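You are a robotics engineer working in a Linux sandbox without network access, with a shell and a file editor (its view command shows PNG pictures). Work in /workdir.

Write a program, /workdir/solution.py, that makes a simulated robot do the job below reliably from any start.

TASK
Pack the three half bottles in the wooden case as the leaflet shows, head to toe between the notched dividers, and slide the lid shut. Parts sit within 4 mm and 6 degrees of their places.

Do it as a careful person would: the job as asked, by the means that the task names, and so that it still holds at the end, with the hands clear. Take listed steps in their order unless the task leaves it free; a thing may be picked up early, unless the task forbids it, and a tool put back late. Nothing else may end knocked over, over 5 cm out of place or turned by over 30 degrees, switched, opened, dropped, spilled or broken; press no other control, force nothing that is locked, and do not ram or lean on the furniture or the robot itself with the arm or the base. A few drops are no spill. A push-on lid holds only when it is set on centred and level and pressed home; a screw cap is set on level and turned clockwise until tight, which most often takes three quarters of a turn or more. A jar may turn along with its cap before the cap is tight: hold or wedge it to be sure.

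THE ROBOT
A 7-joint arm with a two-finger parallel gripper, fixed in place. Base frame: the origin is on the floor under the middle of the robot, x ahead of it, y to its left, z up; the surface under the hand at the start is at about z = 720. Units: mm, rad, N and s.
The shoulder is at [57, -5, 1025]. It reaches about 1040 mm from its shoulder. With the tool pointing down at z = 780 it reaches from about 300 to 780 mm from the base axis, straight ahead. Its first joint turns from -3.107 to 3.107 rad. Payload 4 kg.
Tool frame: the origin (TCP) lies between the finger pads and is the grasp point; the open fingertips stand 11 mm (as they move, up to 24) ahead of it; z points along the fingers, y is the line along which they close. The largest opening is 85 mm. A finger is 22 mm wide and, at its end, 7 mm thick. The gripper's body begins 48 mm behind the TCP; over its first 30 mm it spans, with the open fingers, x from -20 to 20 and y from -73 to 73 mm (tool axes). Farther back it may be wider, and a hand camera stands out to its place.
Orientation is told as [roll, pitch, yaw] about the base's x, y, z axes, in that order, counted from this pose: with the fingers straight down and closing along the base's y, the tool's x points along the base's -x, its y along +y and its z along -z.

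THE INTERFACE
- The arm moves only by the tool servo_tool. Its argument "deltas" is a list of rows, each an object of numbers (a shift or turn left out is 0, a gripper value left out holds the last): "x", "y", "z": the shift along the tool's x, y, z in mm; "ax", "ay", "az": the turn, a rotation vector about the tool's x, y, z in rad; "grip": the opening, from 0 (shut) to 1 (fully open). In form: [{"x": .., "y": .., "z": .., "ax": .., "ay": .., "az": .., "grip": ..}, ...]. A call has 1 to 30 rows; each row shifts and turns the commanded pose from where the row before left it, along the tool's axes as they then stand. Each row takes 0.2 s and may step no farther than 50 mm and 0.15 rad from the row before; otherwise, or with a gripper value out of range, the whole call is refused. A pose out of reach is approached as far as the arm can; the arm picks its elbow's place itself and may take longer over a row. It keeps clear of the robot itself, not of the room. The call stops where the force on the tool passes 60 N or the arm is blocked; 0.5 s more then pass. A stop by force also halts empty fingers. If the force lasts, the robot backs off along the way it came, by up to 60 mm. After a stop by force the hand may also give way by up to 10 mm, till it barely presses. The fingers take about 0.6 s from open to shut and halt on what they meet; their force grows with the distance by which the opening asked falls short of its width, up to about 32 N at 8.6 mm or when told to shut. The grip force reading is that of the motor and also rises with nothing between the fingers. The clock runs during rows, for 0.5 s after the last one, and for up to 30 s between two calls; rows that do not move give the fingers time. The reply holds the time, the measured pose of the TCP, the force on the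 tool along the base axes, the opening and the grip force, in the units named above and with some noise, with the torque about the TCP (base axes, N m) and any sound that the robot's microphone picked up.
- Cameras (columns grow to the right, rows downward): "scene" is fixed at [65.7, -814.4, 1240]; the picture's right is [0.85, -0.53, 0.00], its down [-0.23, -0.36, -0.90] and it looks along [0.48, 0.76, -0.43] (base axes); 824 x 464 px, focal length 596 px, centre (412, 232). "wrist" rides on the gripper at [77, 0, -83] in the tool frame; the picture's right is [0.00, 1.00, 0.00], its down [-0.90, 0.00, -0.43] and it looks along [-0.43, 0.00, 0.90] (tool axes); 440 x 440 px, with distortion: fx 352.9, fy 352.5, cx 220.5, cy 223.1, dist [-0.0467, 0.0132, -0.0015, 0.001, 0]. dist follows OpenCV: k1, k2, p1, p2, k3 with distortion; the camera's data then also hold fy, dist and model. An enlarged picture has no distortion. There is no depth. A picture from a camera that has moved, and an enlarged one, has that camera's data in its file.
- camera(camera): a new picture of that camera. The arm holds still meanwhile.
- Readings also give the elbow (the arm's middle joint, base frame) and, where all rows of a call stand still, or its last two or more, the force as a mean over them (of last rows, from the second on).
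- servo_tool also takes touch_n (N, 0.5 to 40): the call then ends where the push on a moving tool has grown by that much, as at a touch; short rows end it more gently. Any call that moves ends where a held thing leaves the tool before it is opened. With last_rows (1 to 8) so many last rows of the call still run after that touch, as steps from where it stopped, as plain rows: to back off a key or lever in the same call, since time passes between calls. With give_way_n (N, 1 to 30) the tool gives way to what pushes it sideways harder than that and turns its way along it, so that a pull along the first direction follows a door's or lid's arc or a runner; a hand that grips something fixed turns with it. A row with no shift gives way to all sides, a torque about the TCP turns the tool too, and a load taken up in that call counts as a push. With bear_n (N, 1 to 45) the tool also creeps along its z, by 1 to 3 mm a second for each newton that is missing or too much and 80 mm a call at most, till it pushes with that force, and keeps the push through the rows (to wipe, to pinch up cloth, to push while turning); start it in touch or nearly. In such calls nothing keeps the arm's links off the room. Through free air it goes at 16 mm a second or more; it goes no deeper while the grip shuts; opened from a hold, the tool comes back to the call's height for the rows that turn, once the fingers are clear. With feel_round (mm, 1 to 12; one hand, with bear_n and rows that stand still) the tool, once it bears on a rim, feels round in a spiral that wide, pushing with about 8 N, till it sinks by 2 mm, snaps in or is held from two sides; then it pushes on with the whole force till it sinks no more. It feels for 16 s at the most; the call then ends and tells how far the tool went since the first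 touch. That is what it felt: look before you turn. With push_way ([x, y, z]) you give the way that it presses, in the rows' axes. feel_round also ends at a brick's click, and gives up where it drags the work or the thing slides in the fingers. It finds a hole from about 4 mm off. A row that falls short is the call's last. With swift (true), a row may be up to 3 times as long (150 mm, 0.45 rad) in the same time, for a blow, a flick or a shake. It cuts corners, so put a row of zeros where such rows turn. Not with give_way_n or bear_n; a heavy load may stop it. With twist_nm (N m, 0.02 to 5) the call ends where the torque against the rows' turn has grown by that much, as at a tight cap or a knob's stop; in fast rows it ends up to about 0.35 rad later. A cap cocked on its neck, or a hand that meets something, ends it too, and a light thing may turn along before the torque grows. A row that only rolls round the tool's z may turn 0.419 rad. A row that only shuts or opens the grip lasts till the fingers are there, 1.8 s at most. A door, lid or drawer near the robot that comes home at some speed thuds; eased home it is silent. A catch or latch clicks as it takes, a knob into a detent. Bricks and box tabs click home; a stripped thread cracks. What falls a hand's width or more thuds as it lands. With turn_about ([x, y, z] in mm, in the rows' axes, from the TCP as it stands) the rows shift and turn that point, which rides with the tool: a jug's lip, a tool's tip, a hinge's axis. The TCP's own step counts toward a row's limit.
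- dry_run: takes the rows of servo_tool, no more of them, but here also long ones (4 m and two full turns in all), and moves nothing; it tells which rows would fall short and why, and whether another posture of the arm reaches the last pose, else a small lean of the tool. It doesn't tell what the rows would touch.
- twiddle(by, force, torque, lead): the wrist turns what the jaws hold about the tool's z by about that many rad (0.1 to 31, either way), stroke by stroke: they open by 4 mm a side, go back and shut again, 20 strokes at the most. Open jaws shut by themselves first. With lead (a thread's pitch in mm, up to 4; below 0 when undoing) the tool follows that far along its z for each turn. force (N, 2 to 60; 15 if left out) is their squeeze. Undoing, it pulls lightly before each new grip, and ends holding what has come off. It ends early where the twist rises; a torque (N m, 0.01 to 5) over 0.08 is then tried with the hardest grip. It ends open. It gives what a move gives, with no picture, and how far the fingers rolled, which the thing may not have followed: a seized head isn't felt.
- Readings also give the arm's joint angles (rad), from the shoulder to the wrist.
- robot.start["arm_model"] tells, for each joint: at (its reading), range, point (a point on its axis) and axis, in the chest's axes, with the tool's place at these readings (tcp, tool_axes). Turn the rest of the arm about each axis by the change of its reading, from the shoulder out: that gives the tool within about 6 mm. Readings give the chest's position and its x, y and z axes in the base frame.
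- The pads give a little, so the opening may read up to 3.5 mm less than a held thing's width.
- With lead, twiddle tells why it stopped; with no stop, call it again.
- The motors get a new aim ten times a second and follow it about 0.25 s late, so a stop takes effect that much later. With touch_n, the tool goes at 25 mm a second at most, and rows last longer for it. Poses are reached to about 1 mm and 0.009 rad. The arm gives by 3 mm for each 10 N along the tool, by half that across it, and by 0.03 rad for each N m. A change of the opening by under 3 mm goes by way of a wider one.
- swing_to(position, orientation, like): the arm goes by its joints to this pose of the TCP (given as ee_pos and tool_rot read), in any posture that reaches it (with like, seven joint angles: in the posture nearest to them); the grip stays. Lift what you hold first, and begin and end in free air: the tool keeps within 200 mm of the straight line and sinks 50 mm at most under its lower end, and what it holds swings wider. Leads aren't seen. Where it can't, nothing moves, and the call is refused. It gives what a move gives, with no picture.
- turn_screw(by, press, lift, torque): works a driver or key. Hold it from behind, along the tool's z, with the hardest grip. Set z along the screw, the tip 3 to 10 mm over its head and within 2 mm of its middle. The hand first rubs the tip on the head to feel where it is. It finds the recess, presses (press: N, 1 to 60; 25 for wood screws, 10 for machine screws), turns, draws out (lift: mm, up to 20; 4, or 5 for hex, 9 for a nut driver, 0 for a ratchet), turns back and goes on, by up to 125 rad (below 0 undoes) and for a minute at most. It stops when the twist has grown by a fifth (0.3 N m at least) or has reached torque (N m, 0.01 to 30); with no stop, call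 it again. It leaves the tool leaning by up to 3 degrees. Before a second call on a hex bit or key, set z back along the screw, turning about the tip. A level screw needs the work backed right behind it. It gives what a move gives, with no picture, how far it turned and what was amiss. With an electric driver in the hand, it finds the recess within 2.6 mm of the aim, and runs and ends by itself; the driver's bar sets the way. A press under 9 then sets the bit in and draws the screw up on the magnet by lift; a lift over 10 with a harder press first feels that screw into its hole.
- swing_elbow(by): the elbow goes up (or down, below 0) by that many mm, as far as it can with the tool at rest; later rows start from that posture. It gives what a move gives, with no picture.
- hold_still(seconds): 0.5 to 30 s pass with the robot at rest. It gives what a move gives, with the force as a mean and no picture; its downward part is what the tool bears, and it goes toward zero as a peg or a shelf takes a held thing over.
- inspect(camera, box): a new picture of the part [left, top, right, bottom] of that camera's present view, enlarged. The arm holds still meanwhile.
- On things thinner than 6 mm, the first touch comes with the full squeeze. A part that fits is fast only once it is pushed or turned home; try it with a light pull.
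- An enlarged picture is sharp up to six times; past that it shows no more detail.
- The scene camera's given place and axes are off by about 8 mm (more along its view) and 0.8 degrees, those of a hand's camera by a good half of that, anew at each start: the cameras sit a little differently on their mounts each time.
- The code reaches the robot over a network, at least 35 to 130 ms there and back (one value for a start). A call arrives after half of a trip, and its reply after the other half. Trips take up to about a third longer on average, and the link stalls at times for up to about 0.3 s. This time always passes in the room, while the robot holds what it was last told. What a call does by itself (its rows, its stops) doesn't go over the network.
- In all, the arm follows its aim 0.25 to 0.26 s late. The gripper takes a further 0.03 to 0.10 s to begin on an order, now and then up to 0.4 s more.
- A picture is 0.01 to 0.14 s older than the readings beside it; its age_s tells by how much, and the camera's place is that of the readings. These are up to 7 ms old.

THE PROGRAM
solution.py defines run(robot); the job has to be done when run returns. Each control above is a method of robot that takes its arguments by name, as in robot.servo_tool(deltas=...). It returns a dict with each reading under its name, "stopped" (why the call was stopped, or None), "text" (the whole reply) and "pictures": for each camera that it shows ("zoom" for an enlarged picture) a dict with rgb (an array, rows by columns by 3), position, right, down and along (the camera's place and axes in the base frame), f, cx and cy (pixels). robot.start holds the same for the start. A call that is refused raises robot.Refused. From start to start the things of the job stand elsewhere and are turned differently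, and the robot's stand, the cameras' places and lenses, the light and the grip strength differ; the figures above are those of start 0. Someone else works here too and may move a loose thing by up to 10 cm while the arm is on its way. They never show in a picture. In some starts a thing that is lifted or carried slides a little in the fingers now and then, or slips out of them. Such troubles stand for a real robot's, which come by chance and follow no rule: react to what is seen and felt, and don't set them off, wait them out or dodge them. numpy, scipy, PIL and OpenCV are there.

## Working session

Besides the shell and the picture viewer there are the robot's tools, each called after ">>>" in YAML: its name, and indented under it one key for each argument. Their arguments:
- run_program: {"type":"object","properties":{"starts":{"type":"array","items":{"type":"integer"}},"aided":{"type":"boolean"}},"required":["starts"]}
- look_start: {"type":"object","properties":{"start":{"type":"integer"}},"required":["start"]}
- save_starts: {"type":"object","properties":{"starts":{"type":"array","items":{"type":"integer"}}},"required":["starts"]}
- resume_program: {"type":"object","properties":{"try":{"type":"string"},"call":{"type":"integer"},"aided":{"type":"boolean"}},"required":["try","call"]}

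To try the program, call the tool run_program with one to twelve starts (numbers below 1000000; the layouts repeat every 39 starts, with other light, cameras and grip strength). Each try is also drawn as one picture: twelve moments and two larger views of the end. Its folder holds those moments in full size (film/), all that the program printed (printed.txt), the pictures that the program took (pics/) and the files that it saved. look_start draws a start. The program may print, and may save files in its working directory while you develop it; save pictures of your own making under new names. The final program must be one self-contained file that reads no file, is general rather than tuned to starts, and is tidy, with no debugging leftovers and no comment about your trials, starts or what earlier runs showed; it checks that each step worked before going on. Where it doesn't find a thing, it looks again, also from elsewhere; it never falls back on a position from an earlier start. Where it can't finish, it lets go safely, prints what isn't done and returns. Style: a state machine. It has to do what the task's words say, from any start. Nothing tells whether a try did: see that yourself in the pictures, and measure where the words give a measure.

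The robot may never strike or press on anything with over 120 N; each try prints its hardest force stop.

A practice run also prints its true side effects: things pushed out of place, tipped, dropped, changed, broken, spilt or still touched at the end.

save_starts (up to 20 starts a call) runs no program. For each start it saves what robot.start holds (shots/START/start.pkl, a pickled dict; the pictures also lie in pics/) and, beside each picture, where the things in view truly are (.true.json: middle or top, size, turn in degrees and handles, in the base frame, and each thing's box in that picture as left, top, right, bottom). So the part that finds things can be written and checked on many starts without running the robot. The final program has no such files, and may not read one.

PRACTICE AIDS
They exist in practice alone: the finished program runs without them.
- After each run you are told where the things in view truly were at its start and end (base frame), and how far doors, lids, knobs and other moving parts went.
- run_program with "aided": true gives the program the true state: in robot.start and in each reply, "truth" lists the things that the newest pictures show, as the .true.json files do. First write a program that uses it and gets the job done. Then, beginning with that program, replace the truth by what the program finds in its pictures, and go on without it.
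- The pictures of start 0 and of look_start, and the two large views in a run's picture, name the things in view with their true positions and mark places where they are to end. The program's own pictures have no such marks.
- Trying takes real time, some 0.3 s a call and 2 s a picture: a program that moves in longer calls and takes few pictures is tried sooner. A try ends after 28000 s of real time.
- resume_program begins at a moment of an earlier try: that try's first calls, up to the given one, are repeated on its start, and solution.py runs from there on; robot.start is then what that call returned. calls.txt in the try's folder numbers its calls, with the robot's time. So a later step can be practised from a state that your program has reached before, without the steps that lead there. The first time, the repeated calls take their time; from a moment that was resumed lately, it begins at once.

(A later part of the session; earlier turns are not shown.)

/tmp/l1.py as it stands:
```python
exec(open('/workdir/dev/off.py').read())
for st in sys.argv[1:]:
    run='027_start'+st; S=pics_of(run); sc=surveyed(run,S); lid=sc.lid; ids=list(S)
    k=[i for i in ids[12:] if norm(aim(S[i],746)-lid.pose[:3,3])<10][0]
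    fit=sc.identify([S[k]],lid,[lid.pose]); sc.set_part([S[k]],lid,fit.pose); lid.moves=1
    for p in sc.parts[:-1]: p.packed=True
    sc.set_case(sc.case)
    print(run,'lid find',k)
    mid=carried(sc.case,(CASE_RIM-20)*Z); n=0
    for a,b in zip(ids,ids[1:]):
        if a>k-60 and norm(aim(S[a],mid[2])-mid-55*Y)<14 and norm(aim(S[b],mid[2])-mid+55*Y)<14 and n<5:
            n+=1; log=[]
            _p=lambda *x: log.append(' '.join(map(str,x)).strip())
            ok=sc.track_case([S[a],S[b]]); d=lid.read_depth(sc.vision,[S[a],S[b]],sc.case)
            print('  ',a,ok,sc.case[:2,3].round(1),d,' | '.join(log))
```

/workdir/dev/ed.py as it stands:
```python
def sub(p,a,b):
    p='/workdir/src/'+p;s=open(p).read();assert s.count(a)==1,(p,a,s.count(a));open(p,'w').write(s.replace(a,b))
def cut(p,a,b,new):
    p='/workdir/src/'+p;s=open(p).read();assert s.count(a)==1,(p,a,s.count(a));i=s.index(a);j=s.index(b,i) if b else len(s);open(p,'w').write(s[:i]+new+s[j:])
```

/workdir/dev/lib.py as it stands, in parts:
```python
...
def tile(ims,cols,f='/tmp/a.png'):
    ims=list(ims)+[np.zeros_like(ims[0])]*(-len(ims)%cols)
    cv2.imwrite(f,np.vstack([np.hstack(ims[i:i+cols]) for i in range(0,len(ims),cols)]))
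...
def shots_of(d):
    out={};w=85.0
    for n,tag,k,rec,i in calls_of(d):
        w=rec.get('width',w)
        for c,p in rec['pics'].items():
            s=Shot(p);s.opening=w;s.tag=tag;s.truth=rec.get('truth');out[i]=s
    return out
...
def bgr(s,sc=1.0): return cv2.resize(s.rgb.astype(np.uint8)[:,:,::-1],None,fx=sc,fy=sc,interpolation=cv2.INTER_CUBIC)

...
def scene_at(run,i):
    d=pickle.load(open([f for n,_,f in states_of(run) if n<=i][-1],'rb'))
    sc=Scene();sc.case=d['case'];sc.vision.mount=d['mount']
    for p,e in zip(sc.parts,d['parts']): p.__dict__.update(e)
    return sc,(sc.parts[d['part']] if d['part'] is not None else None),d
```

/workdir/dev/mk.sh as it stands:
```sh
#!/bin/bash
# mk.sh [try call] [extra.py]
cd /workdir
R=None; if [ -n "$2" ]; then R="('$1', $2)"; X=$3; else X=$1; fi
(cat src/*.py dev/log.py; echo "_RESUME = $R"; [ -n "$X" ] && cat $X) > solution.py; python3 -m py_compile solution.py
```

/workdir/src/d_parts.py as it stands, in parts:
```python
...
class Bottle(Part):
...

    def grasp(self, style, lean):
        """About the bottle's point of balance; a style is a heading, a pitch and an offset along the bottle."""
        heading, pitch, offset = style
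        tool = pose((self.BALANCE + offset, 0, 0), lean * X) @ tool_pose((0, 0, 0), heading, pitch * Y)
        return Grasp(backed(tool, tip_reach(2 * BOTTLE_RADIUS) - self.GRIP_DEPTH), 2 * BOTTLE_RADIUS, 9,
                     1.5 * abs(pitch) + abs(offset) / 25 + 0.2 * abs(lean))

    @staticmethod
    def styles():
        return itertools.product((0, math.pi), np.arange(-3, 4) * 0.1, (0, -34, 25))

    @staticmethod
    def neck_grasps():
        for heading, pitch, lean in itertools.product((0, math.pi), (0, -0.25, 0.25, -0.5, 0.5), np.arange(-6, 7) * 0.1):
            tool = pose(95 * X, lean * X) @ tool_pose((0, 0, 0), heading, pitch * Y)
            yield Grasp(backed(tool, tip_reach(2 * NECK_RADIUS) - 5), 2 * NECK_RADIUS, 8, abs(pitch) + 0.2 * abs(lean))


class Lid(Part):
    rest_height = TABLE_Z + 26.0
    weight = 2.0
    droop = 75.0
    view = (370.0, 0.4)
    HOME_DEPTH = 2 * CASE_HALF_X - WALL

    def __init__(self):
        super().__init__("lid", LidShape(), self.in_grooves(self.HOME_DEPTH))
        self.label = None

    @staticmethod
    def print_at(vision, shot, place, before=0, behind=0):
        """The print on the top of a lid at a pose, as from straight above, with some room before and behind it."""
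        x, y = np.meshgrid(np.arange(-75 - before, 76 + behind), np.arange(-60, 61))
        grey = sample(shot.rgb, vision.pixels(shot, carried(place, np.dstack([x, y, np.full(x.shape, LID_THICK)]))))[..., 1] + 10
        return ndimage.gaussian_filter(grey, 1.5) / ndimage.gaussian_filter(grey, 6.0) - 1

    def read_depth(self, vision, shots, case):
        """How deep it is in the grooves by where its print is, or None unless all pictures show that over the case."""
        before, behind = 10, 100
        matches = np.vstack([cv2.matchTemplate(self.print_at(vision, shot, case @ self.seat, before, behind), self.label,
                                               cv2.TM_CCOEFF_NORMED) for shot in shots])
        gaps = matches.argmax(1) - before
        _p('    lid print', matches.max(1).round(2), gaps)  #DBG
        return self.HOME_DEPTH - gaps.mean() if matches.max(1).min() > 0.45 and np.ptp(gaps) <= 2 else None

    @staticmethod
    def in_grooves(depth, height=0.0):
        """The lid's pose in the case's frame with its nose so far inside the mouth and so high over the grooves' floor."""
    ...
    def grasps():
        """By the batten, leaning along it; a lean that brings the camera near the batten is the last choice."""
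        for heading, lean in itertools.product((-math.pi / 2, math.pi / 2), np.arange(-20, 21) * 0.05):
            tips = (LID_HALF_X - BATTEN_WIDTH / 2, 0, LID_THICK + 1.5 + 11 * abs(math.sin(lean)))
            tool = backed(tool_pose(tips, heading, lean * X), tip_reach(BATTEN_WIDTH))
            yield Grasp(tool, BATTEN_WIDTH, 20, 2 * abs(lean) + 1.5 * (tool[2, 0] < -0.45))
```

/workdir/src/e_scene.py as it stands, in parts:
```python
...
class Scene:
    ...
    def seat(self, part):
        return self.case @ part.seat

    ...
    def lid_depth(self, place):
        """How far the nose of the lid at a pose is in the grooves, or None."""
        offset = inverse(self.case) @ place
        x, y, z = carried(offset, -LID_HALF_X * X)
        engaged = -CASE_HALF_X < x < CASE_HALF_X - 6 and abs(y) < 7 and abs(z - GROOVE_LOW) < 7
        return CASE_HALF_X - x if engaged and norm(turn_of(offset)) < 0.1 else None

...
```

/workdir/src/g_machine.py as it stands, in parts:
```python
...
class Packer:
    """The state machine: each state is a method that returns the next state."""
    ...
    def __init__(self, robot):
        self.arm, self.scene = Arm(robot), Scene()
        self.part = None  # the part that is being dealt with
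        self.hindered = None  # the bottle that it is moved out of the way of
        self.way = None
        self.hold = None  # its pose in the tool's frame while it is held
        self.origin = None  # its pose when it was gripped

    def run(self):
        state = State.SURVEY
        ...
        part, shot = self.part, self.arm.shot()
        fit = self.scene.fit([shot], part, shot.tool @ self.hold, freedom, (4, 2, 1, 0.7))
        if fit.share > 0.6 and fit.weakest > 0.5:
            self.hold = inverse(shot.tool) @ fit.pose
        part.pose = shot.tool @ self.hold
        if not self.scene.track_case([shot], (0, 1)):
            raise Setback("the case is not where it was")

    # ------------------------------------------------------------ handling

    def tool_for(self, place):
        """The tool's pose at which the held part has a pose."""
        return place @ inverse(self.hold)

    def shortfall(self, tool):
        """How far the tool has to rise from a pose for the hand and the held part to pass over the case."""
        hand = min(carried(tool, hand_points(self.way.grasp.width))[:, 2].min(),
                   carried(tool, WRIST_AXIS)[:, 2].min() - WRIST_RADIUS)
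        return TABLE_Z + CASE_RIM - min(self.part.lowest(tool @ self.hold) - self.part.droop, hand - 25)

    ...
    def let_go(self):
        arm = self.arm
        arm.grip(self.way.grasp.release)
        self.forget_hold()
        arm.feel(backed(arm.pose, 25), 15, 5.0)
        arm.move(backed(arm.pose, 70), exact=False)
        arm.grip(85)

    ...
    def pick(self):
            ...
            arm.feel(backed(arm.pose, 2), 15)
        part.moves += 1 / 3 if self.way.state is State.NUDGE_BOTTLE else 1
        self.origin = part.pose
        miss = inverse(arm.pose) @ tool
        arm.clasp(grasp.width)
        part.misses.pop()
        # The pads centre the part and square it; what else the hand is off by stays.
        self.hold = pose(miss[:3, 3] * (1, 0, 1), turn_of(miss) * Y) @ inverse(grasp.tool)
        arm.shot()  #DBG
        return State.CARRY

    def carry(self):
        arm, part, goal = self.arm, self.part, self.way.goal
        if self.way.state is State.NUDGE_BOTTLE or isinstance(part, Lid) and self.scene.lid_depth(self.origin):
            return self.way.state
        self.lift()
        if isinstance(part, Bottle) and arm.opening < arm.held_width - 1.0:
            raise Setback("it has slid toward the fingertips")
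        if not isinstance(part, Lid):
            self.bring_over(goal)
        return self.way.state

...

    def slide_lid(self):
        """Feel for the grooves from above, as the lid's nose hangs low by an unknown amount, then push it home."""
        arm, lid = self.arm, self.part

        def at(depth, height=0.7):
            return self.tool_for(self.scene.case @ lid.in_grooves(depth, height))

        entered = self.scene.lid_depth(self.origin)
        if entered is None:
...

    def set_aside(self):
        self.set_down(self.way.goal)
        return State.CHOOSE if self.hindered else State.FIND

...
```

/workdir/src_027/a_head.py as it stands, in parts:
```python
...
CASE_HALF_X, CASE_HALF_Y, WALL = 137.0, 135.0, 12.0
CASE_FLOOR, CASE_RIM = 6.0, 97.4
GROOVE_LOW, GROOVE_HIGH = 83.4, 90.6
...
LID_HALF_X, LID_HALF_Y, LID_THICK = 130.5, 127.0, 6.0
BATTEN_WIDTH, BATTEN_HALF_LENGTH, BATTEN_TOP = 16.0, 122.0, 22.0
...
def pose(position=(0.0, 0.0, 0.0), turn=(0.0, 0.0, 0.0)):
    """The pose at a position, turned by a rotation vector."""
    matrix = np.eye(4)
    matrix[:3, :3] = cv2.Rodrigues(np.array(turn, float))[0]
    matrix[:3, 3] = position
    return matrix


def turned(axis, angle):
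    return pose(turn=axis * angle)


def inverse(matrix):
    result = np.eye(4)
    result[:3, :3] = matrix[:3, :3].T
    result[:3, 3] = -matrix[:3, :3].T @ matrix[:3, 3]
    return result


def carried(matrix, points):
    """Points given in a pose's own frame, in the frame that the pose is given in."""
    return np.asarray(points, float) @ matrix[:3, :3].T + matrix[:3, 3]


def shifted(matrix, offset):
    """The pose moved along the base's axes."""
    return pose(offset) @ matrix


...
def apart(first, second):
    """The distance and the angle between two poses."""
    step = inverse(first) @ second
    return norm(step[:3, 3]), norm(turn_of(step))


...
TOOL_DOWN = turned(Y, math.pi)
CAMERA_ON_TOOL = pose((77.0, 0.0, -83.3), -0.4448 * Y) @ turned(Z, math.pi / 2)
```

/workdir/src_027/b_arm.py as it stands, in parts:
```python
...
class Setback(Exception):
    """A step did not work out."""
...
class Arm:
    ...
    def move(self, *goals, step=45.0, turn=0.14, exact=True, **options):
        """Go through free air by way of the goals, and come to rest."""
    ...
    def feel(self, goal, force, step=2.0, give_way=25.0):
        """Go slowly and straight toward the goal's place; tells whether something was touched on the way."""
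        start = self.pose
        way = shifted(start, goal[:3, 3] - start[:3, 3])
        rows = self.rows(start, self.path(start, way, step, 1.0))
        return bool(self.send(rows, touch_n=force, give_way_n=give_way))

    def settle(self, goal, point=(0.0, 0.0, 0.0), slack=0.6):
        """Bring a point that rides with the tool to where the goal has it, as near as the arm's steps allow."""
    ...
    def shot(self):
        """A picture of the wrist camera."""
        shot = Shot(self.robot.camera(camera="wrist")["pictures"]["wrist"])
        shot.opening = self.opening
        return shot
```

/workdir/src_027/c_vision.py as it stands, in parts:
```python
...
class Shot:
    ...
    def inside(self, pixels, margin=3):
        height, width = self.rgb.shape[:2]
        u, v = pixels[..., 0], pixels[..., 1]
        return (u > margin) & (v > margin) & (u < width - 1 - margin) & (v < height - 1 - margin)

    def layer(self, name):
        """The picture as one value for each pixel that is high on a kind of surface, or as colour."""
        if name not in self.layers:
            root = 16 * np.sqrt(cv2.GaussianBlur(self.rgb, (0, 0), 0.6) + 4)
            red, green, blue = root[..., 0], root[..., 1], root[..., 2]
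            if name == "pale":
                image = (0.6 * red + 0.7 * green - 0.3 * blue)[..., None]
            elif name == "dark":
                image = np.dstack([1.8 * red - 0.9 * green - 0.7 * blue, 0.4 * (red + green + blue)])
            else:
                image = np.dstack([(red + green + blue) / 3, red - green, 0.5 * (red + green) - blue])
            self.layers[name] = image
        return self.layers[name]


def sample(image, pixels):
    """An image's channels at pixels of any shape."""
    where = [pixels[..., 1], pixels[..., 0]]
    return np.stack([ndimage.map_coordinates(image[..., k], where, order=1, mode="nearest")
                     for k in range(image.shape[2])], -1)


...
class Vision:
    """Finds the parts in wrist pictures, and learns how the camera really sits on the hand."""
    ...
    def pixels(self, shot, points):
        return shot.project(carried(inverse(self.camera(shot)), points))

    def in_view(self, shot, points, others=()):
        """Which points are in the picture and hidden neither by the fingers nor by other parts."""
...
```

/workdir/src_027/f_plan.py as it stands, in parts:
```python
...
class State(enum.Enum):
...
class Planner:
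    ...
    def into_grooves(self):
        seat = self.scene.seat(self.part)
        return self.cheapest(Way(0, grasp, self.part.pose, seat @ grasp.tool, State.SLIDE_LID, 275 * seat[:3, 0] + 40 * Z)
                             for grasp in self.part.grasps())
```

```bash
cd /workdir; cat > /tmp/e2.py <<'E'
exec(open('/workdir/dev/ed.py').read())
sub('c_vision.py','''        return self.layers[name]

''','''        return self.layers[name]

    def detail(self, size):
        """The picture's marks of about a size (pixels), without its light and shade."""
        grey = np.log(self.rgb[..., 1] + 10)
        return (cv2.GaussianBlur(grey, (0, 0), size) - cv2.GaussianBlur(grey, (0, 0), 2.5 * size))[..., None]

''')
cut('d_parts.py','''    @staticmethod
    def print_at(''','''    @staticmethod
    def in_grooves''','''    @staticmethod
    def top_grid(xs, ys):
        return np.dstack(np.broadcast_arrays(xs, ys[:, None], LID_THICK))

    def print_at(self, vision, shot, place, before=0, behind=0):
        """The print on a lid at a pose, as from straight above, with some room before and behind it."""
        grid = self.top_grid(np.arange(-75 - before, 76 + behind), np.arange(-60, 61))
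        return sample(shot.detail(1.5), vision.pixels(shot, carried(place, grid)))[..., 0]

    def read_depth(self, vision, shots, case):
        """How deep it is in the grooves, by where its print is; None if that is not there, or lies as high as the rim."""
        before, behind = 10, 100
        within, on_top = (np.mean([cv2.matchTemplate(self.print_at(vision, shot, shifted(case @ self.seat, rise * Z), before, behind),
                                                     self.label, cv2.TM_CCOEFF_NORMED)[0] for shot in shots], axis=0)
                          for rise in (0, CASE_RIM - GROOVE_LOW))
        _p('    lid print %.2f on top %.2f gap %d' % (within.max(), on_top.max(), within.argmax() - before))  #DBG
        return self.HOME_DEPTH + before - within.argmax() if within.max() > max(0.6, on_top.max()) else None

    def read_hold(self, vision, then, hold, now):
        """Its pose in the tool's frame, by how its print has moved since a picture in which that was known; or None."""
        grid = self.top_grid(np.arange(-40, 106, 0.8), np.arange(-110, 110, 0.8))
        place = then.tool @ hold
        points = grid[ndimage.binary_erosion(vision.in_view(then, carried(place, grid), [(self.shape.boxes, place)]), iterations=8)]
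        grip = pose((LID_HALF_X - BATTEN_WIDTH / 2, 0, (LID_THICK + BATTEN_TOP) / 2))

        def held(step):
            return hold @ grip @ pose(*(step * self.PLAY).reshape(2, 3)) @ inverse(grip)

        def marks(shot, detail, step):
            return sample(detail, vision.pixels(shot, carried(shot.tool @ held(step), points)))[:, 0]

        step = np.zeros(6)
        slides = np.array(list(itertools.product([0], np.arange(-2, 2.1, 1), np.arange(-2.5, 0.1, 0.5), np.arange(-2, 2.1, 0.5), [0], [0])))
        for size in (3, 1.8, 1.2):
            wanted, detail = marks(then, then.detail(size), 0 * step), now.detail(size)
            step = max(slides, key=lambda slide: np.corrcoef(marks(now, detail, slide), wanted)[0, 1])
            for _ in range(5):
                seen = marks(now, detail, step)
                misses = seen - wanted
                slopes = np.stack([(marks(now, detail, step + 0.01 * unit) - seen) / 0.01 for unit in np.eye(6)], 1)
                trust = 1 / (2 * size ** 2 * (6 * np.mean(misses ** 2) + misses ** 2 + 1e-9))
                step = step - np.linalg.solve(slopes.T @ (trust[:, None] * slopes) + np.eye(6), slopes.T @ (trust * misses) + step)
            slides = [step]
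        _p('    lid hold', (step * self.PLAY)[:3].round(2), (1000 * step * self.PLAY)[3:].round(1), 'corr %.3f' % np.corrcoef(seen, wanted)[0, 1])  #DBG
        return held(step) if np.corrcoef(seen, wanted)[0, 1] > 0.7 else None

''')
sub('d_parts.py','''    HOME_DEPTH = 2 * CASE_HALF_X - WALL
''','''    HOME_DEPTH = 2 * CASE_HALF_X - WALL
    PLAY = np.array([0.15, 3, 4, 0.05, 0.05, 0.004])  # how far it tends to shift along and turn about its axes in the fingers
''')
E
python3 /tmp/e2.py
cat > /tmp/l4.py <<'E'
exec(open('/workdir/dev/lib.py').read())
import time
_p=print
v=Vision(); lid=Lid(); ims=[]
rng=np.random.default_rng(0)
for run,a,b in (('016_start15',27,30),('022_start117',299,299),('019_start42',298,298)):
    S=shots_of(run)
    g=min(Lid.grasps(),key=lambda g: apart(S[a].tool@inverse(g.tool),pose((0,0,0),(math.pi if '117' in run else -math.pi/2)*Z))[1]); hold=inverse(g.tool)
    t=time.time(); lid.read_hold(v,S[a],hold,S[b]); print(time.time()-t)
    grid=lid.top_grid(np.arange(-40,106,0.8),np.arange(-110,110,0.8)); place=S[a].tool@hold
    pts=grid[ndimage.binary_erosion(v.in_view(S[a],carried(place,grid),[(lid.shape.boxes,place)]),iterations=8)]
    im=bgr(S[a])
    for u,w in v.pixels(S[a],carried(place,pts))[::3]: im[int(w),int(u)]=(255,0,0)
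    ims.append(im)
tile(ims,3)
E
python3 /tmp/l4.py; (python3 /tmp/l1.py 224 197 203 > /tmp/o1 2>&1 & python3 /tmp/l1.py 222 227 231 > /tmp/o2 2>&1; wait); cat /tmp/o1 /tmp/o2 | sed 's/fit case//'
```

```text
    lid hold [ 0.03 -0.05  0.17] [ 2.1 -9.7 -0.6] corr 0.996
0.404130220413208
    lid hold [0. 0. 0.] [0. 0. 0.] corr 1.000
0.47625017166137695
    lid hold [0. 0. 0.] [0. 0. 0.] corr 1.000
0.330502986907959
027_start224 lid find 402
   344 True [555.1  11.2] None   share 1.00/546 wk 1.00 d | lid print 0.08 on top 0.05 gap 95
   389 True [554.9  11.3] None   share 1.00/553 wk 0.99 d | lid print 0.08 on top 0.07 gap 57
   485 True [556.3  11.7] None   share 0.77/550 wk 0.52 d | lid print 0.07 on top 0.07 gap 58
   566 True [555.1  11.3] None   share 1.00/550 wk 1.00 d | lid print 0.08 on top 0.06 gap 57
027_start197 lid find 427
   371 True [686.   50.5] None   share 0.93/562 wk 0.92 d | lid print 0.03 on top 0.04 gap 14
   414 True [686.1  50.5] None   share 0.95/557 wk 0.94 d | lid print 0.04 on top 0.04 gap 4
   458 True [686.   50.3] 255.0   share 0.99/562 wk 0.97 d | lid print 0.94 on top 0.36 gap 7
   481 False [686.   50.3] 242.0   share 0.63/550 wk 0.10 d | lid print 0.97 on top 0.34 gap 20
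   492 False [686.   50.3] 242.0   share 0.64/560 wk 0.19 d | lid print 0.96 on top 0.34 gap 20
027_start203 lid find 430
   376 True [686.6  -5.9] None   share 0.94/559 wk 0.93 d | lid print 0.04 on top 0.05 gap 31
   417 True [686.6  -5.8] None   share 0.96/558 wk 0.94 d | lid print 0.04 on top 0.05 gap 3
   505 True [686.6  -5.7] 236.0   share 0.83/547 wk 0.70 d | lid print 0.63 on top 0.61 gap 26
   593 True [686.5  -5.7] None   share 0.83/557 wk 0.70 d | lid print 0.32 on top 0.35 gap 27
   620 True [686.4  -5.5] None   share 0.73/556 wk 0.67 d | lid print 0.58 on top 0.56 gap 0
027_start222 lid find 402
   346 True [586. 153.] None   share 0.93/522 wk 0.92 d | lid print 0.03 on top 0.06 gap 12
   390 True [586.  153.2] None   share 0.95/511 wk 0.93 d | lid print 0.04 on top 0.04 gap 3
   461 True [586.  153.1] None   share 0.69/514 wk 0.53 d | lid print 0.32 on top 0.97 gap 25
   509 True [585.7 153.2] 262.0   share 1.00/525 wk 0.99 d | lid print 0.94 on top 0.31 gap 0
027_start227 lid find 399
   344 True [662.9  10.8] None   share 0.95/568 wk 0.93 d | lid print 0.03 on top 0.04 gap 29
   387 True [663.   10.8] None   share 0.95/566 wk 0.94 d | lid print 0.03 on top 0.04 gap 3
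   481 True [662.9  10.9] None   share 0.83/565 wk 0.71 d | lid print 0.26 on top 0.24 gap 23
   567 True [662.8  10.8] None   share 0.78/563 wk 0.64 d | lid print 0.12 on top 0.08 gap 26
   615 True [662.7  11. ] 262.0   share 1.00/554 wk 0.99 d | lid print 0.92 on top 0.28 gap 0
027_start231 lid find 627
   576 True [566.9 154.4] None   share 0.71/556 wk 0.49 d | lid print 0.03 on top 0.04 gap 21
   614 True [566.6 154.7] None   share 0.86/553 wk 0.87 d | lid print 0.04 on top 0.06 gap 3
   675 True [567.  154.8] 257.0   share 0.98/553 wk 0.95 d | lid print 0.97 on top 0.33 gap 5
   690 True [566.9 154.9] 262.0   share 0.99/557 wk 0.96 d | lid print 0.93 on top 0.32 gap 0
```

View /tmp/a.png

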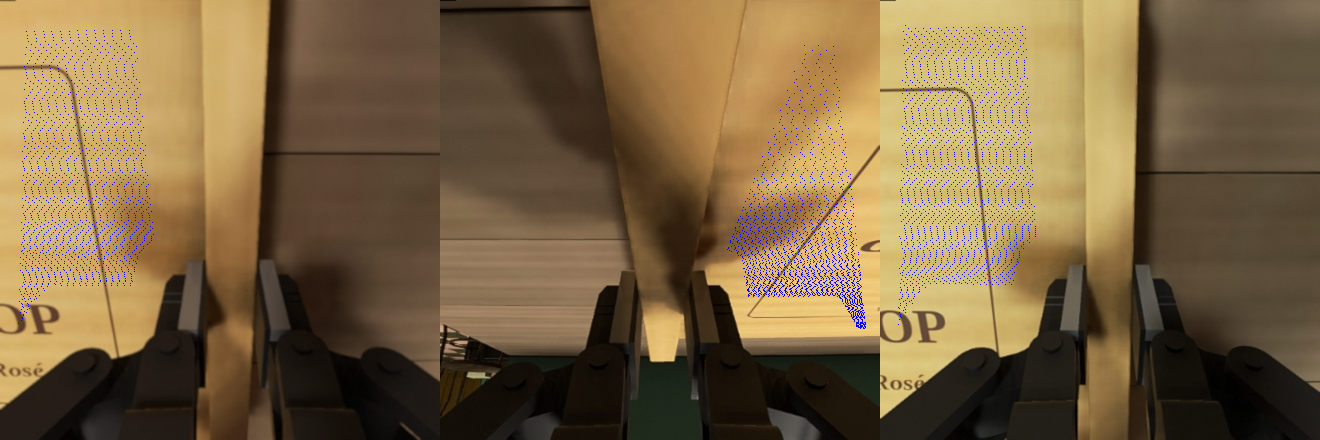

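```bash
cd /workdir; sed -n 1,40p src/f_plan.py | grep -n "State\|SLIDE" ; cat > /tmp/e3.py <<'E'
exec(open('/workdir/dev/ed.py').read())
sub('d_parts.py','''        grid = self.top_grid(np.arange(-40, 106, 0.8), np.arange(-110, 110, 0.8))
        place = then.tool @ hold
        points = grid[ndimage.binary_erosion(vision.in_view(then, carried(place, grid), [(self.shape.boxes, place)]), iterations=8)]
''','''        grid = self.top_grid(np.arange(-40, 98, 0.7), np.arange(-98, 98, 0.7))
        pixels = vision.pixels(then, carried(then.tool @ hold, grid))
        points = grid[then.inside(pixels, 6) & (pixels[..., 1] < KNUCKLE_ROW)]
''')
sub('d_parts.py','within.max() > max(0.6, on_top.max())','within.max() > max(0.6, 1.5 * on_top.max())')
sub('a_head.py','''@ turned(Z, math.pi / 2)
''','''@ turned(Z, math.pi / 2)
KNUCKLE_ROW = 332  # the wrist camera's pictures show no more of the hand than its fingers above this row
''')
E
python3 /tmp/e3.py
cat > /tmp/l4.py <<'E'
exec(open('/workdir/dev/lib.py').read())
import time,copy
_p=print
v=Vision(); lid=Lid(); ims=[]
rng=np.random.default_rng(0)
grip = pose((LID_HALF_X - BATTEN_WIDTH / 2, 0, (LID_THICK + BATTEN_TOP) / 2))
for run,a,b in (('016_start15',27,30),('022_start117',299,299),('019_start42',298,298)):
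    S=shots_of(run)
    if run!='016_start15': v=scene_at(run,a)[0].vision
    g=min(Lid.grasps(),key=lambda g: apart(S[a].tool@inverse(g.tool),pose((0,0,0),(math.pi if '117' in run else -math.pi/2)*Z))[1]); hold=inverse(g.tool)
    t=time.time(); lid.read_hold(v,S[a],hold,S[b]); print(time.time()-t)
    grid = lid.top_grid(np.arange(-40, 98, 0.7), np.arange(-98, 98, 0.7)); place=S[a].tool@hold
    px=v.pixels(S[a],carried(place,grid)); px=px[S[a].inside(px,6)&(px[...,1]<KNUCKLE_ROW)]
    im=bgr(S[a])
    for u,w in px[::3]: im[int(w),int(u)]=(255,0,0)
    ims.append(im)
    for k in range(4):
        d=np.array([0,rng.uniform(-6,6),rng.uniform(-8,0),rng.uniform(-.07,.07),rng.uniform(-.05,0),0])
        h2=hold@grip@pose(d[:3],d[3:])@inverse(grip)
        P=np.array([(x,y,6) for x in (70,80,95) for y in (-30,0,30)],float)
        H,_=cv2.findHomography(v.pixels(S[b],carried(S[b].tool@hold,P)),v.pixels(S[b],carried(S[b].tool@h2,P)))
        s=copy.copy(S[b]); s.rgb=(cv2.warpPerspective(S[b].rgb,H,(440,440),borderMode=cv2.BORDER_REPLICATE)+rng.normal(0,2,(440,440,3))).clip(0,255).astype(np.float32)
        print('  true',d[:3].round(2),(1000*d[3:]).round(1),end=''); lid.read_hold(v,S[a],hold,s)
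tile(ims,3)
E
python3 /tmp/l4.py
```

```text
5:class State(enum.Enum):
16:    SLIDE_LID = enum.auto()
    lid hold [-0.04  0.03 -0.17] [-1.  -7.2  0.8] corr 0.998
0.5389046669006348
  true [ 0.    1.64 -5.84] [-64.3 -49.2   0. ]    lid hold [-0.06  1.62 -6.03] [-64.3 -57.2   0.1] corr 0.994
  true [ 0.    2.82 -0.36] [-55.9  -3.9   0. ]    lid hold [-0.    2.86 -0.37] [-54.6 -12.3   0.3] corr 0.996
  true [ 0.    0.04 -6.57] [-11.7 -30.1   0. ]    lid hold [-0.07  0.01 -6.82] [-12.9 -37.6   0.3] corr 0.993
  true [ 0.   -2.5  -3.58] [ 25.5 -20.6   0. ]    lid hold [-0.08 -2.54 -3.89] [ 23.6 -27.2   0.6] corr 0.994
    lid hold [0. 0. 0.] [0. 0. 0.] corr 1.000
1.8462367057800293
  true [ 0.   -2.33 -6.36] [ 28.7 -23.3   0. ]    lid hold [-0.01 -2.28 -6.33] [ 28.7 -24.3  -0.3] corr 0.995
  true [ 0.   -1.84 -4.93] [66.4 -2.4  0. ]    lid hold [-0.03 -1.68 -4.91] [66.3 -3.6 -0.1] corr 0.995
  true [ 0.   -3.27 -6.67] [ 51.6 -25.1   0. ]    lid hold [ 0.02 -3.26 -6.57] [ 51.  -26.4   0.4] corr 0.995
  true [ 0.   -4.   -7.53] [ 42.8 -41.1   0. ]    lid hold [-0.   -3.98 -7.48] [ 42.8 -42.2  -0.2] corr 0.994
    lid hold [0. 0. 0.] [0. 0. 0.] corr 1.000
1.3195998668670654
  true [ 0.   -3.38 -0.69] [ 39.9 -26.8   0. ]    lid hold [-0.   -3.43 -0.69] [ 40.6 -27.   -0.4] corr 0.996
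  true [ 0.    1.82 -7.43] [ 63.8 -24.9   0. ]    lid hold [-0.02  1.78 -7.44] [ 63.4 -25.4  -0.4] corr 0.993
  true [ 0.    0.91 -7.34] [55.5 -7.   0. ]    lid hold [-0.04  0.87 -7.3 ] [54.2 -8.7 -0.2] corr 0.995
  true [ 0.    3.52 -4.81] [ 47.6 -18.2   0. ]    lid hold [-0.02  3.5  -4.8 ] [ 47.1 -18.8  -0.3] corr 0.996
```

View /tmp/a.png

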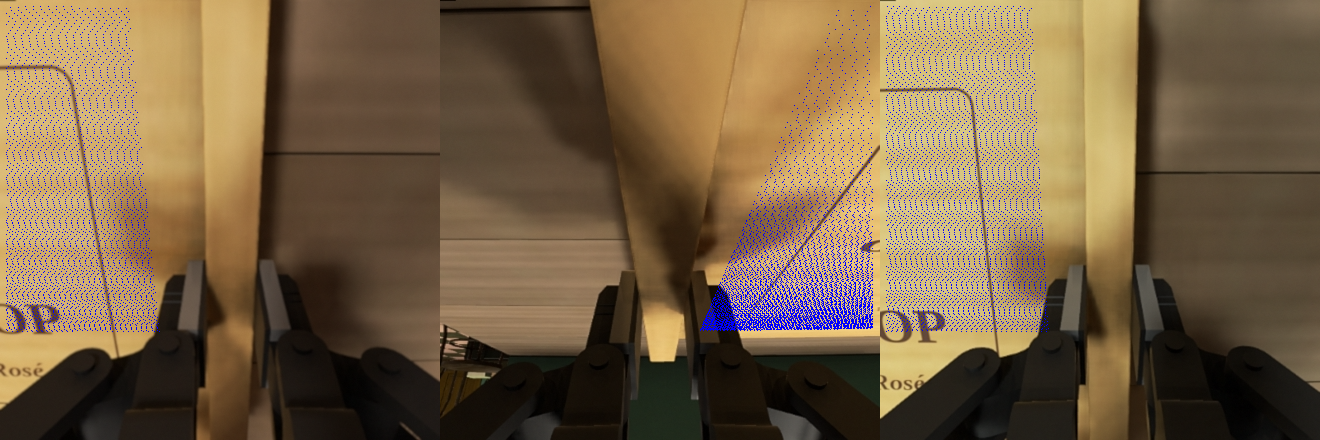

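```bash
cd /workdir; cat > /tmp/e4.py <<'E'
exec(open('/workdir/dev/ed.py').read())
sub('a_head.py','''KNUCKLE_ROW = 332  # the wrist camera's pictures show no more of the hand than its fingers above this row
''','')
sub('c_vision.py','''    def layer(self, name):
''','''    def clear_of_hand(self, pixels):
        """Which pixels are well inside the picture and show nothing of the hand while it is nearly shut."""
        across, down = ((pixels - self.centre) / self.focal).T
        return self.inside(pixels, 6) & (down < np.where(np.abs(across) < 0.23, 0.07, 0.31))

    def layer(self, name):
''')
cut('d_parts.py','''        grid = self.top_grid(np.arange(-40, 98, 0.7)''','''        grip = pose((LID_HALF_X - BATTEN_WIDTH / 2, 0, (LID''','''        points = self.top_grid(np.arange(-40, 98, 0.5), np.arange(-98, 98, 0.5)).reshape(-1, 3)
        cells, kept = np.unique(vision.pixels(then, carried(then.tool @ hold, points)) // 2, axis=0, return_index=True)
        points = points[kept[then.clear_of_hand(2 * cells)]]
''')
sub('f_plan.py','''    SLIDE_LID = enum.auto()
''','''    ENTER_LID = enum.auto()
    SLIDE_LID = enum.auto()
''')
sub('f_plan.py','State.SLIDE_LID, 275','State.ENTER_LID, 275')
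sub('g_machine.py','''        self.origin = None  # its pose when it was gripped
''','''        self.origin = None  # its pose when it was gripped
        self.gripped = None  # a picture of it then, and its hold in that picture
''')
sub('g_machine.py','''    # ------------------------------------------------------------ handling
''','''    def sight_lid(self):
        """Measure how the held lid has sagged or slid since it was gripped."""
        hold = self.part.read_hold(self.scene.vision, *self.gripped, self.arm.shot())
        if hold is None or apart(hold, self.gripped[1])[1] > 0.12:
            raise Setback("it hangs askew")
        self.hold = hold

    # ------------------------------------------------------------ handling
''')
sub('g_machine.py','''    def shortfall(self, tool):
''','''    def nose_depth(self):
        """How far the held lid's nose is inside the case's mouth."""
        return CASE_HALF_X - carried(inverse(self.scene.case) @ self.arm.pose @ self.hold, -LID_HALF_X * X)[0]

    def push_lid(self, depth, *feel):
        """Push the held lid along the case until its nose is at a depth; tells whether something stopped it."""
        return self.arm.feel(shifted(self.arm.pose, (self.nose_depth() - depth) * self.scene.case[:3, 0]), *feel)

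    def shortfall(self, tool):
''')
sub('g_machine.py','''        arm.shot()  #DBG
        return State.CARRY
''','''        self.gripped = (arm.shot(), self.hold) if isinstance(part, Lid) else None
        return State.CARRY
''')
sub('g_machine.py','''        if self.way.state is State.NUDGE_BOTTLE or isinstance(part, Lid) and self.scene.lid_depth(self.origin):
            return self.way.state
''','''        if self.way.state is State.NUDGE_BOTTLE:
            return self.way.state
        if isinstance(part, Lid) and self.scene.lid_depth(self.origin):
            return State.SLIDE_LID
''')
cut('g_machine.py','''    def slide_lid(self):''','''    def set_aside(self):''','''    def enter_lid(self):
        """Level the lid before the mouth, touch the case's sides above the grooves, and feel for the grooves."""
        arm, lid, nose = self.arm, self.part, -LID_HALF_X * X

        def at(depth, height, aside=0.0):
            return self.tool_for(self.scene.case @ shifted(lid.in_grooves(depth, height), aside * Y))

        arm.move(at(-15, CASE_RIM - GROOVE_LOW + lid.droop), step=25, turn=0.1)
        self.sight_lid()
        arm.move(at(-15, 40), step=15)
        if arm.feel(at(-15, 8), 3, 4.0):
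            raise Setback("it met something in front of the case")
        arm.settle(at(-4, 8), carried(self.hold, nose), 0.9)
        felt, face = self.push_lid(5, 2.0, 1.0), self.nose_depth()
        self.push_lid(-4, 20)
        for aside, height in itertools.product((0, 1.5, -1.5), (1.2, 2.7, -0.3, 4.2)):
            self.sight_lid()
            arm.settle(at(-4, height, aside), carried(self.hold, nose))
            stopped = self.push_lid(16, 2.5, 1.0)
            _p('    tried', aside, height, 'face %.1f depth %.1f' % (face, self.nose_depth()), felt, stopped)  #DBG
            if stopped and self.nose_depth() > face + 2.5:
                stopped = self.push_lid(16, 4.5, 1.0, 2.0)
            if not stopped:
                return State.SLIDE_LID
            self.push_lid(-4, 20)
        raise Setback("it does not enter the grooves")

    def slide_lid(self):
        """Push the lid home, giving way to the grooves; where it catches, push harder for a short way."""
        home, catches = self.part.HOME_DEPTH, 0
        while self.nose_depth() < home - 1.5 and catches < 4:
            depth = self.nose_depth()
            if depth < home - 14:
                stopped = self.push_lid(min(2 * depth + 30, home - 10), 5, 4.0, 1.5)
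            else:
                stopped = self.push_lid(home + 3, 5, 1.0, 1.5)
            _p('    slid from %.1f to %.1f' % (depth, self.nose_depth()), stopped)  #DBG
            if (stopped or self.nose_depth() < depth + 1) and self.nose_depth() < home - 1.5:
                catches += 1
                self.push_lid(min(self.nose_depth() + 8, home + 1), 5 + 2 * catches, 1.0, 1.0)
        _p('    at', _d(self.scene.seat(self.part), self.arm.pose @ self.hold))  #DBG
        self.let_go()
        return State.CHECK

''')
sub('g_machine.py','''        self.push_lid(-4, 20)
        for aside''','''        self.push_lid(-4, 20)
        if not felt:
            raise Setback("the case's sides are not to be felt")
        for aside''')
sub('g_machine.py','''        arm.settle(at(-4, 8), carried(self.hold, nose), 0.9)
''','''        self.sight_lid()
        arm.settle(at(-4, 8), carried(self.hold, nose), 0.9)
''')
E
python3 /tmp/e4.py; sed -i 's/(px\[...,1\]<KNUCKLE_ROW)/S[a].clear_of_hand(px.reshape(-1,2)).reshape(px.shape[:2])/' /tmp/l4.py; python3 /tmp/l4.py; cat dev/drill.py
```

```text
    lid hold [ 0.01 -0.04  0.01] [ 1.8 -8.3 -0.3] corr 0.998
0.6683502197265625
  true [ 0.    1.64 -5.84] [-64.3 -49.2   0. ]    lid hold [-0.03  1.54 -5.85] [-60.3 -58.3  -1.1] corr 0.992
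  true [ 0.    2.82 -0.36] [-55.9  -3.9   0. ]    lid hold [ 0.03  2.78 -0.27] [-51.8 -12.7  -0.7] corr 0.996
  true [ 0.    0.04 -6.57] [-11.7 -30.1   0. ]    lid hold [-0.02 -0.08 -6.59] [ -8.5 -38.8  -1.1] corr 0.992
  true [ 0.   -2.5  -3.58] [ 25.5 -20.6   0. ]    lid hold [-0.04 -2.57 -3.75] [ 25.6 -28.   -0. ] corr 0.994
    lid hold [0. 0. 0.] [0. 0. 0.] corr 1.000
0.35103297233581543
  true [ 0.   -2.33 -6.36] [ 28.7 -23.3   0. ]    lid hold [-0.11 -2.17 -6.52] [ 29.2 -22.8  -0.5] corr 0.996
  true [ 0.   -1.84 -4.93] [66.4 -2.4  0. ]    lid hold [-0.1  -1.71 -5.03] [67.1 -2.9 -0.8] corr 0.994
  true [ 0.   -3.27 -6.67] [ 51.6 -25.1   0. ]    lid hold [-0.08 -3.17 -6.76] [ 52.1 -25.5  -0.6] corr 0.994
  true [ 0.   -4.   -7.53] [ 42.8 -41.1   0. ]    lid hold [-0.1  -3.86 -7.66] [ 43.4 -41.1  -0.6] corr 0.995
    lid hold [0. 0. 0.] [0. 0. 0.] corr 1.000
0.4630582332611084
  true [ 0.   -3.38 -0.69] [ 39.9 -26.8   0. ]    lid hold [-0.01 -3.45 -0.75] [ 41.  -26.3  -0.6] corr 0.995
  true [ 0.    1.82 -7.43] [ 63.8 -24.9   0. ]    lid hold [-0.02  1.72 -7.37] [ 64.4 -26.   -1.1] corr 0.993
  true [ 0.    0.91 -7.34] [55.5 -7.   0. ]    lid hold [-0.03  0.83 -7.31] [55.4 -8.4 -0.7] corr 0.994
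  true [ 0.    3.52 -4.81] [ 47.6 -18.2   0. ]    lid hold [-0.02  3.52 -4.85] [ 46.7 -18.3  -0.2] corr 0.995
# dev only: lets parts fall on purpose, to practise the recovery. _DO = indices of parts to pack, _DROP = those to drop
import random as _rd
_carry0, _send0, _finish0 = Packer.carry, Arm.send, Packer.finish
_RNG = _rd.Random()
def _carry(self):
    self.arm.drop_in = None
    if not getattr(self.part, 'tried', 0) and self.way.state not in (State.NUDGE_BOTTLE, State.SET_ASIDE):
        self.part.tried = 1
        if self.scene.parts.index(self.part) in _DROP:
            self.arm.drop_in = _RNG.randint(7, 15) if _RNG.random() < 0.35 else _RNG.randint(16, 36)
    return _carry0(self)
def _send(self, rows, **options):
    n = getattr(self, 'drop_in', None)
    if n is None or options or not self.held_width:
        self.drop_in = None
        return _send0(self, rows, **options)
    if len(rows) <= n:
        self.drop_in = n - len(rows)
        return _send0(self, rows)
    self.drop_in = None
    w, self.held_width = self.held_width, 0.0
    _send0(self, rows[:n] + [dict(rows[n], grip=(w + 14) / 85)] + rows[n + 1:n + 3] + [{}])
    raise Setback('(test drop)')
def _choose(self):
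    P = self.scene.parts
    waiting = [p for k, p in enumerate(P) if k in _DO and not p.packed and not getattr(p, 'gone', 0)]
    self.part = min(waiting, key=lambda part: part.pose is not None, default=None)
    self.hindered = None
    return State.FIND if self.part else State.FINISH
def _finish(self):
    P = self.scene.parts
    if self.part is None:
        print('RESULT', ' '.join('%d:%s/%.1f/%d' % (k, 'ok' if P[k].packed else 'FAIL', P[k].moves, P[k].setbacks) for k in _DO))
        self.scene.parts = [P[k] for k in _DO]
        return _finish0(self)
    import io
    with contextlib.redirect_stdout(io.StringIO()): _finish0(self)
    k = P.index(self.part); self.part.gone = 1
    for j in {0: (2, 3, 4, 5, 7), 1: (2, 3, 4, 6, 7), 7: ()}.get(k, (7,)): P[j].gone = 1
    return State.CHOOSE
Packer.carry, Arm.send, Packer.choose, Packer.finish = _carry, _send, _choose, _finish
Packer.MOST_SETBACKS = 6
```

```bash
cd /workdir; sed -i 's/at(-15, 8)/at(-15, 9)/; s/at(-4, 8)/at(-4, 9)/' src/g_machine.py; cat > /tmp/dE.py <<'E'
_enter0 = Packer.enter_lid
def _enter(self):
    st = _enter0(self)
    self.cyc = getattr(self, 'cyc', 0) + 1
    if self.cyc > 2: return st
    arm, lid = self.arm, self.part
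    self.push_lid(-4, 20)
    if self.cyc == 1:
        for aside, height in [(0, h) for h in (4.5, 3, -0.5, -2)] + [(a, 1.2) for a in (1.2, 2.4, -1.2, -2.4)]:
            arm.settle(self.tool_for(self.scene.case @ shifted(lid.in_grooves(-4, height), aside * Y)), carried(self.hold, -LID_HALF_X * X))
            stopped = self.push_lid(12, 2.0, 1.0)
            n = carried(inverse(self.scene.case) @ arm.pose @ self.hold, -LID_HALF_X * X)
            _p('    window', aside, height, 'y %.1f h %.1f depth %.1f' % (n[1], n[2] - GROOVE_LOW, self.nose_depth()), stopped)
            self.push_lid(-4, 20)
        self.sight_lid()
    lid.setbacks -= 1
    raise Setback('(test cycle)')
Packer.enter_lid = _enter
_pb0 = Packer.put_back
def _pb(self):
    r = _pb0(self)
    if isinstance(self.part, Lid): self.part.misses.clear()
    return r
Packer.put_back = _pb
E
dev/mk.sh /tmp/dE.py; python3 -m pyflakes solution.py | head
```

```text
python3.13: No module named pyflakes
```

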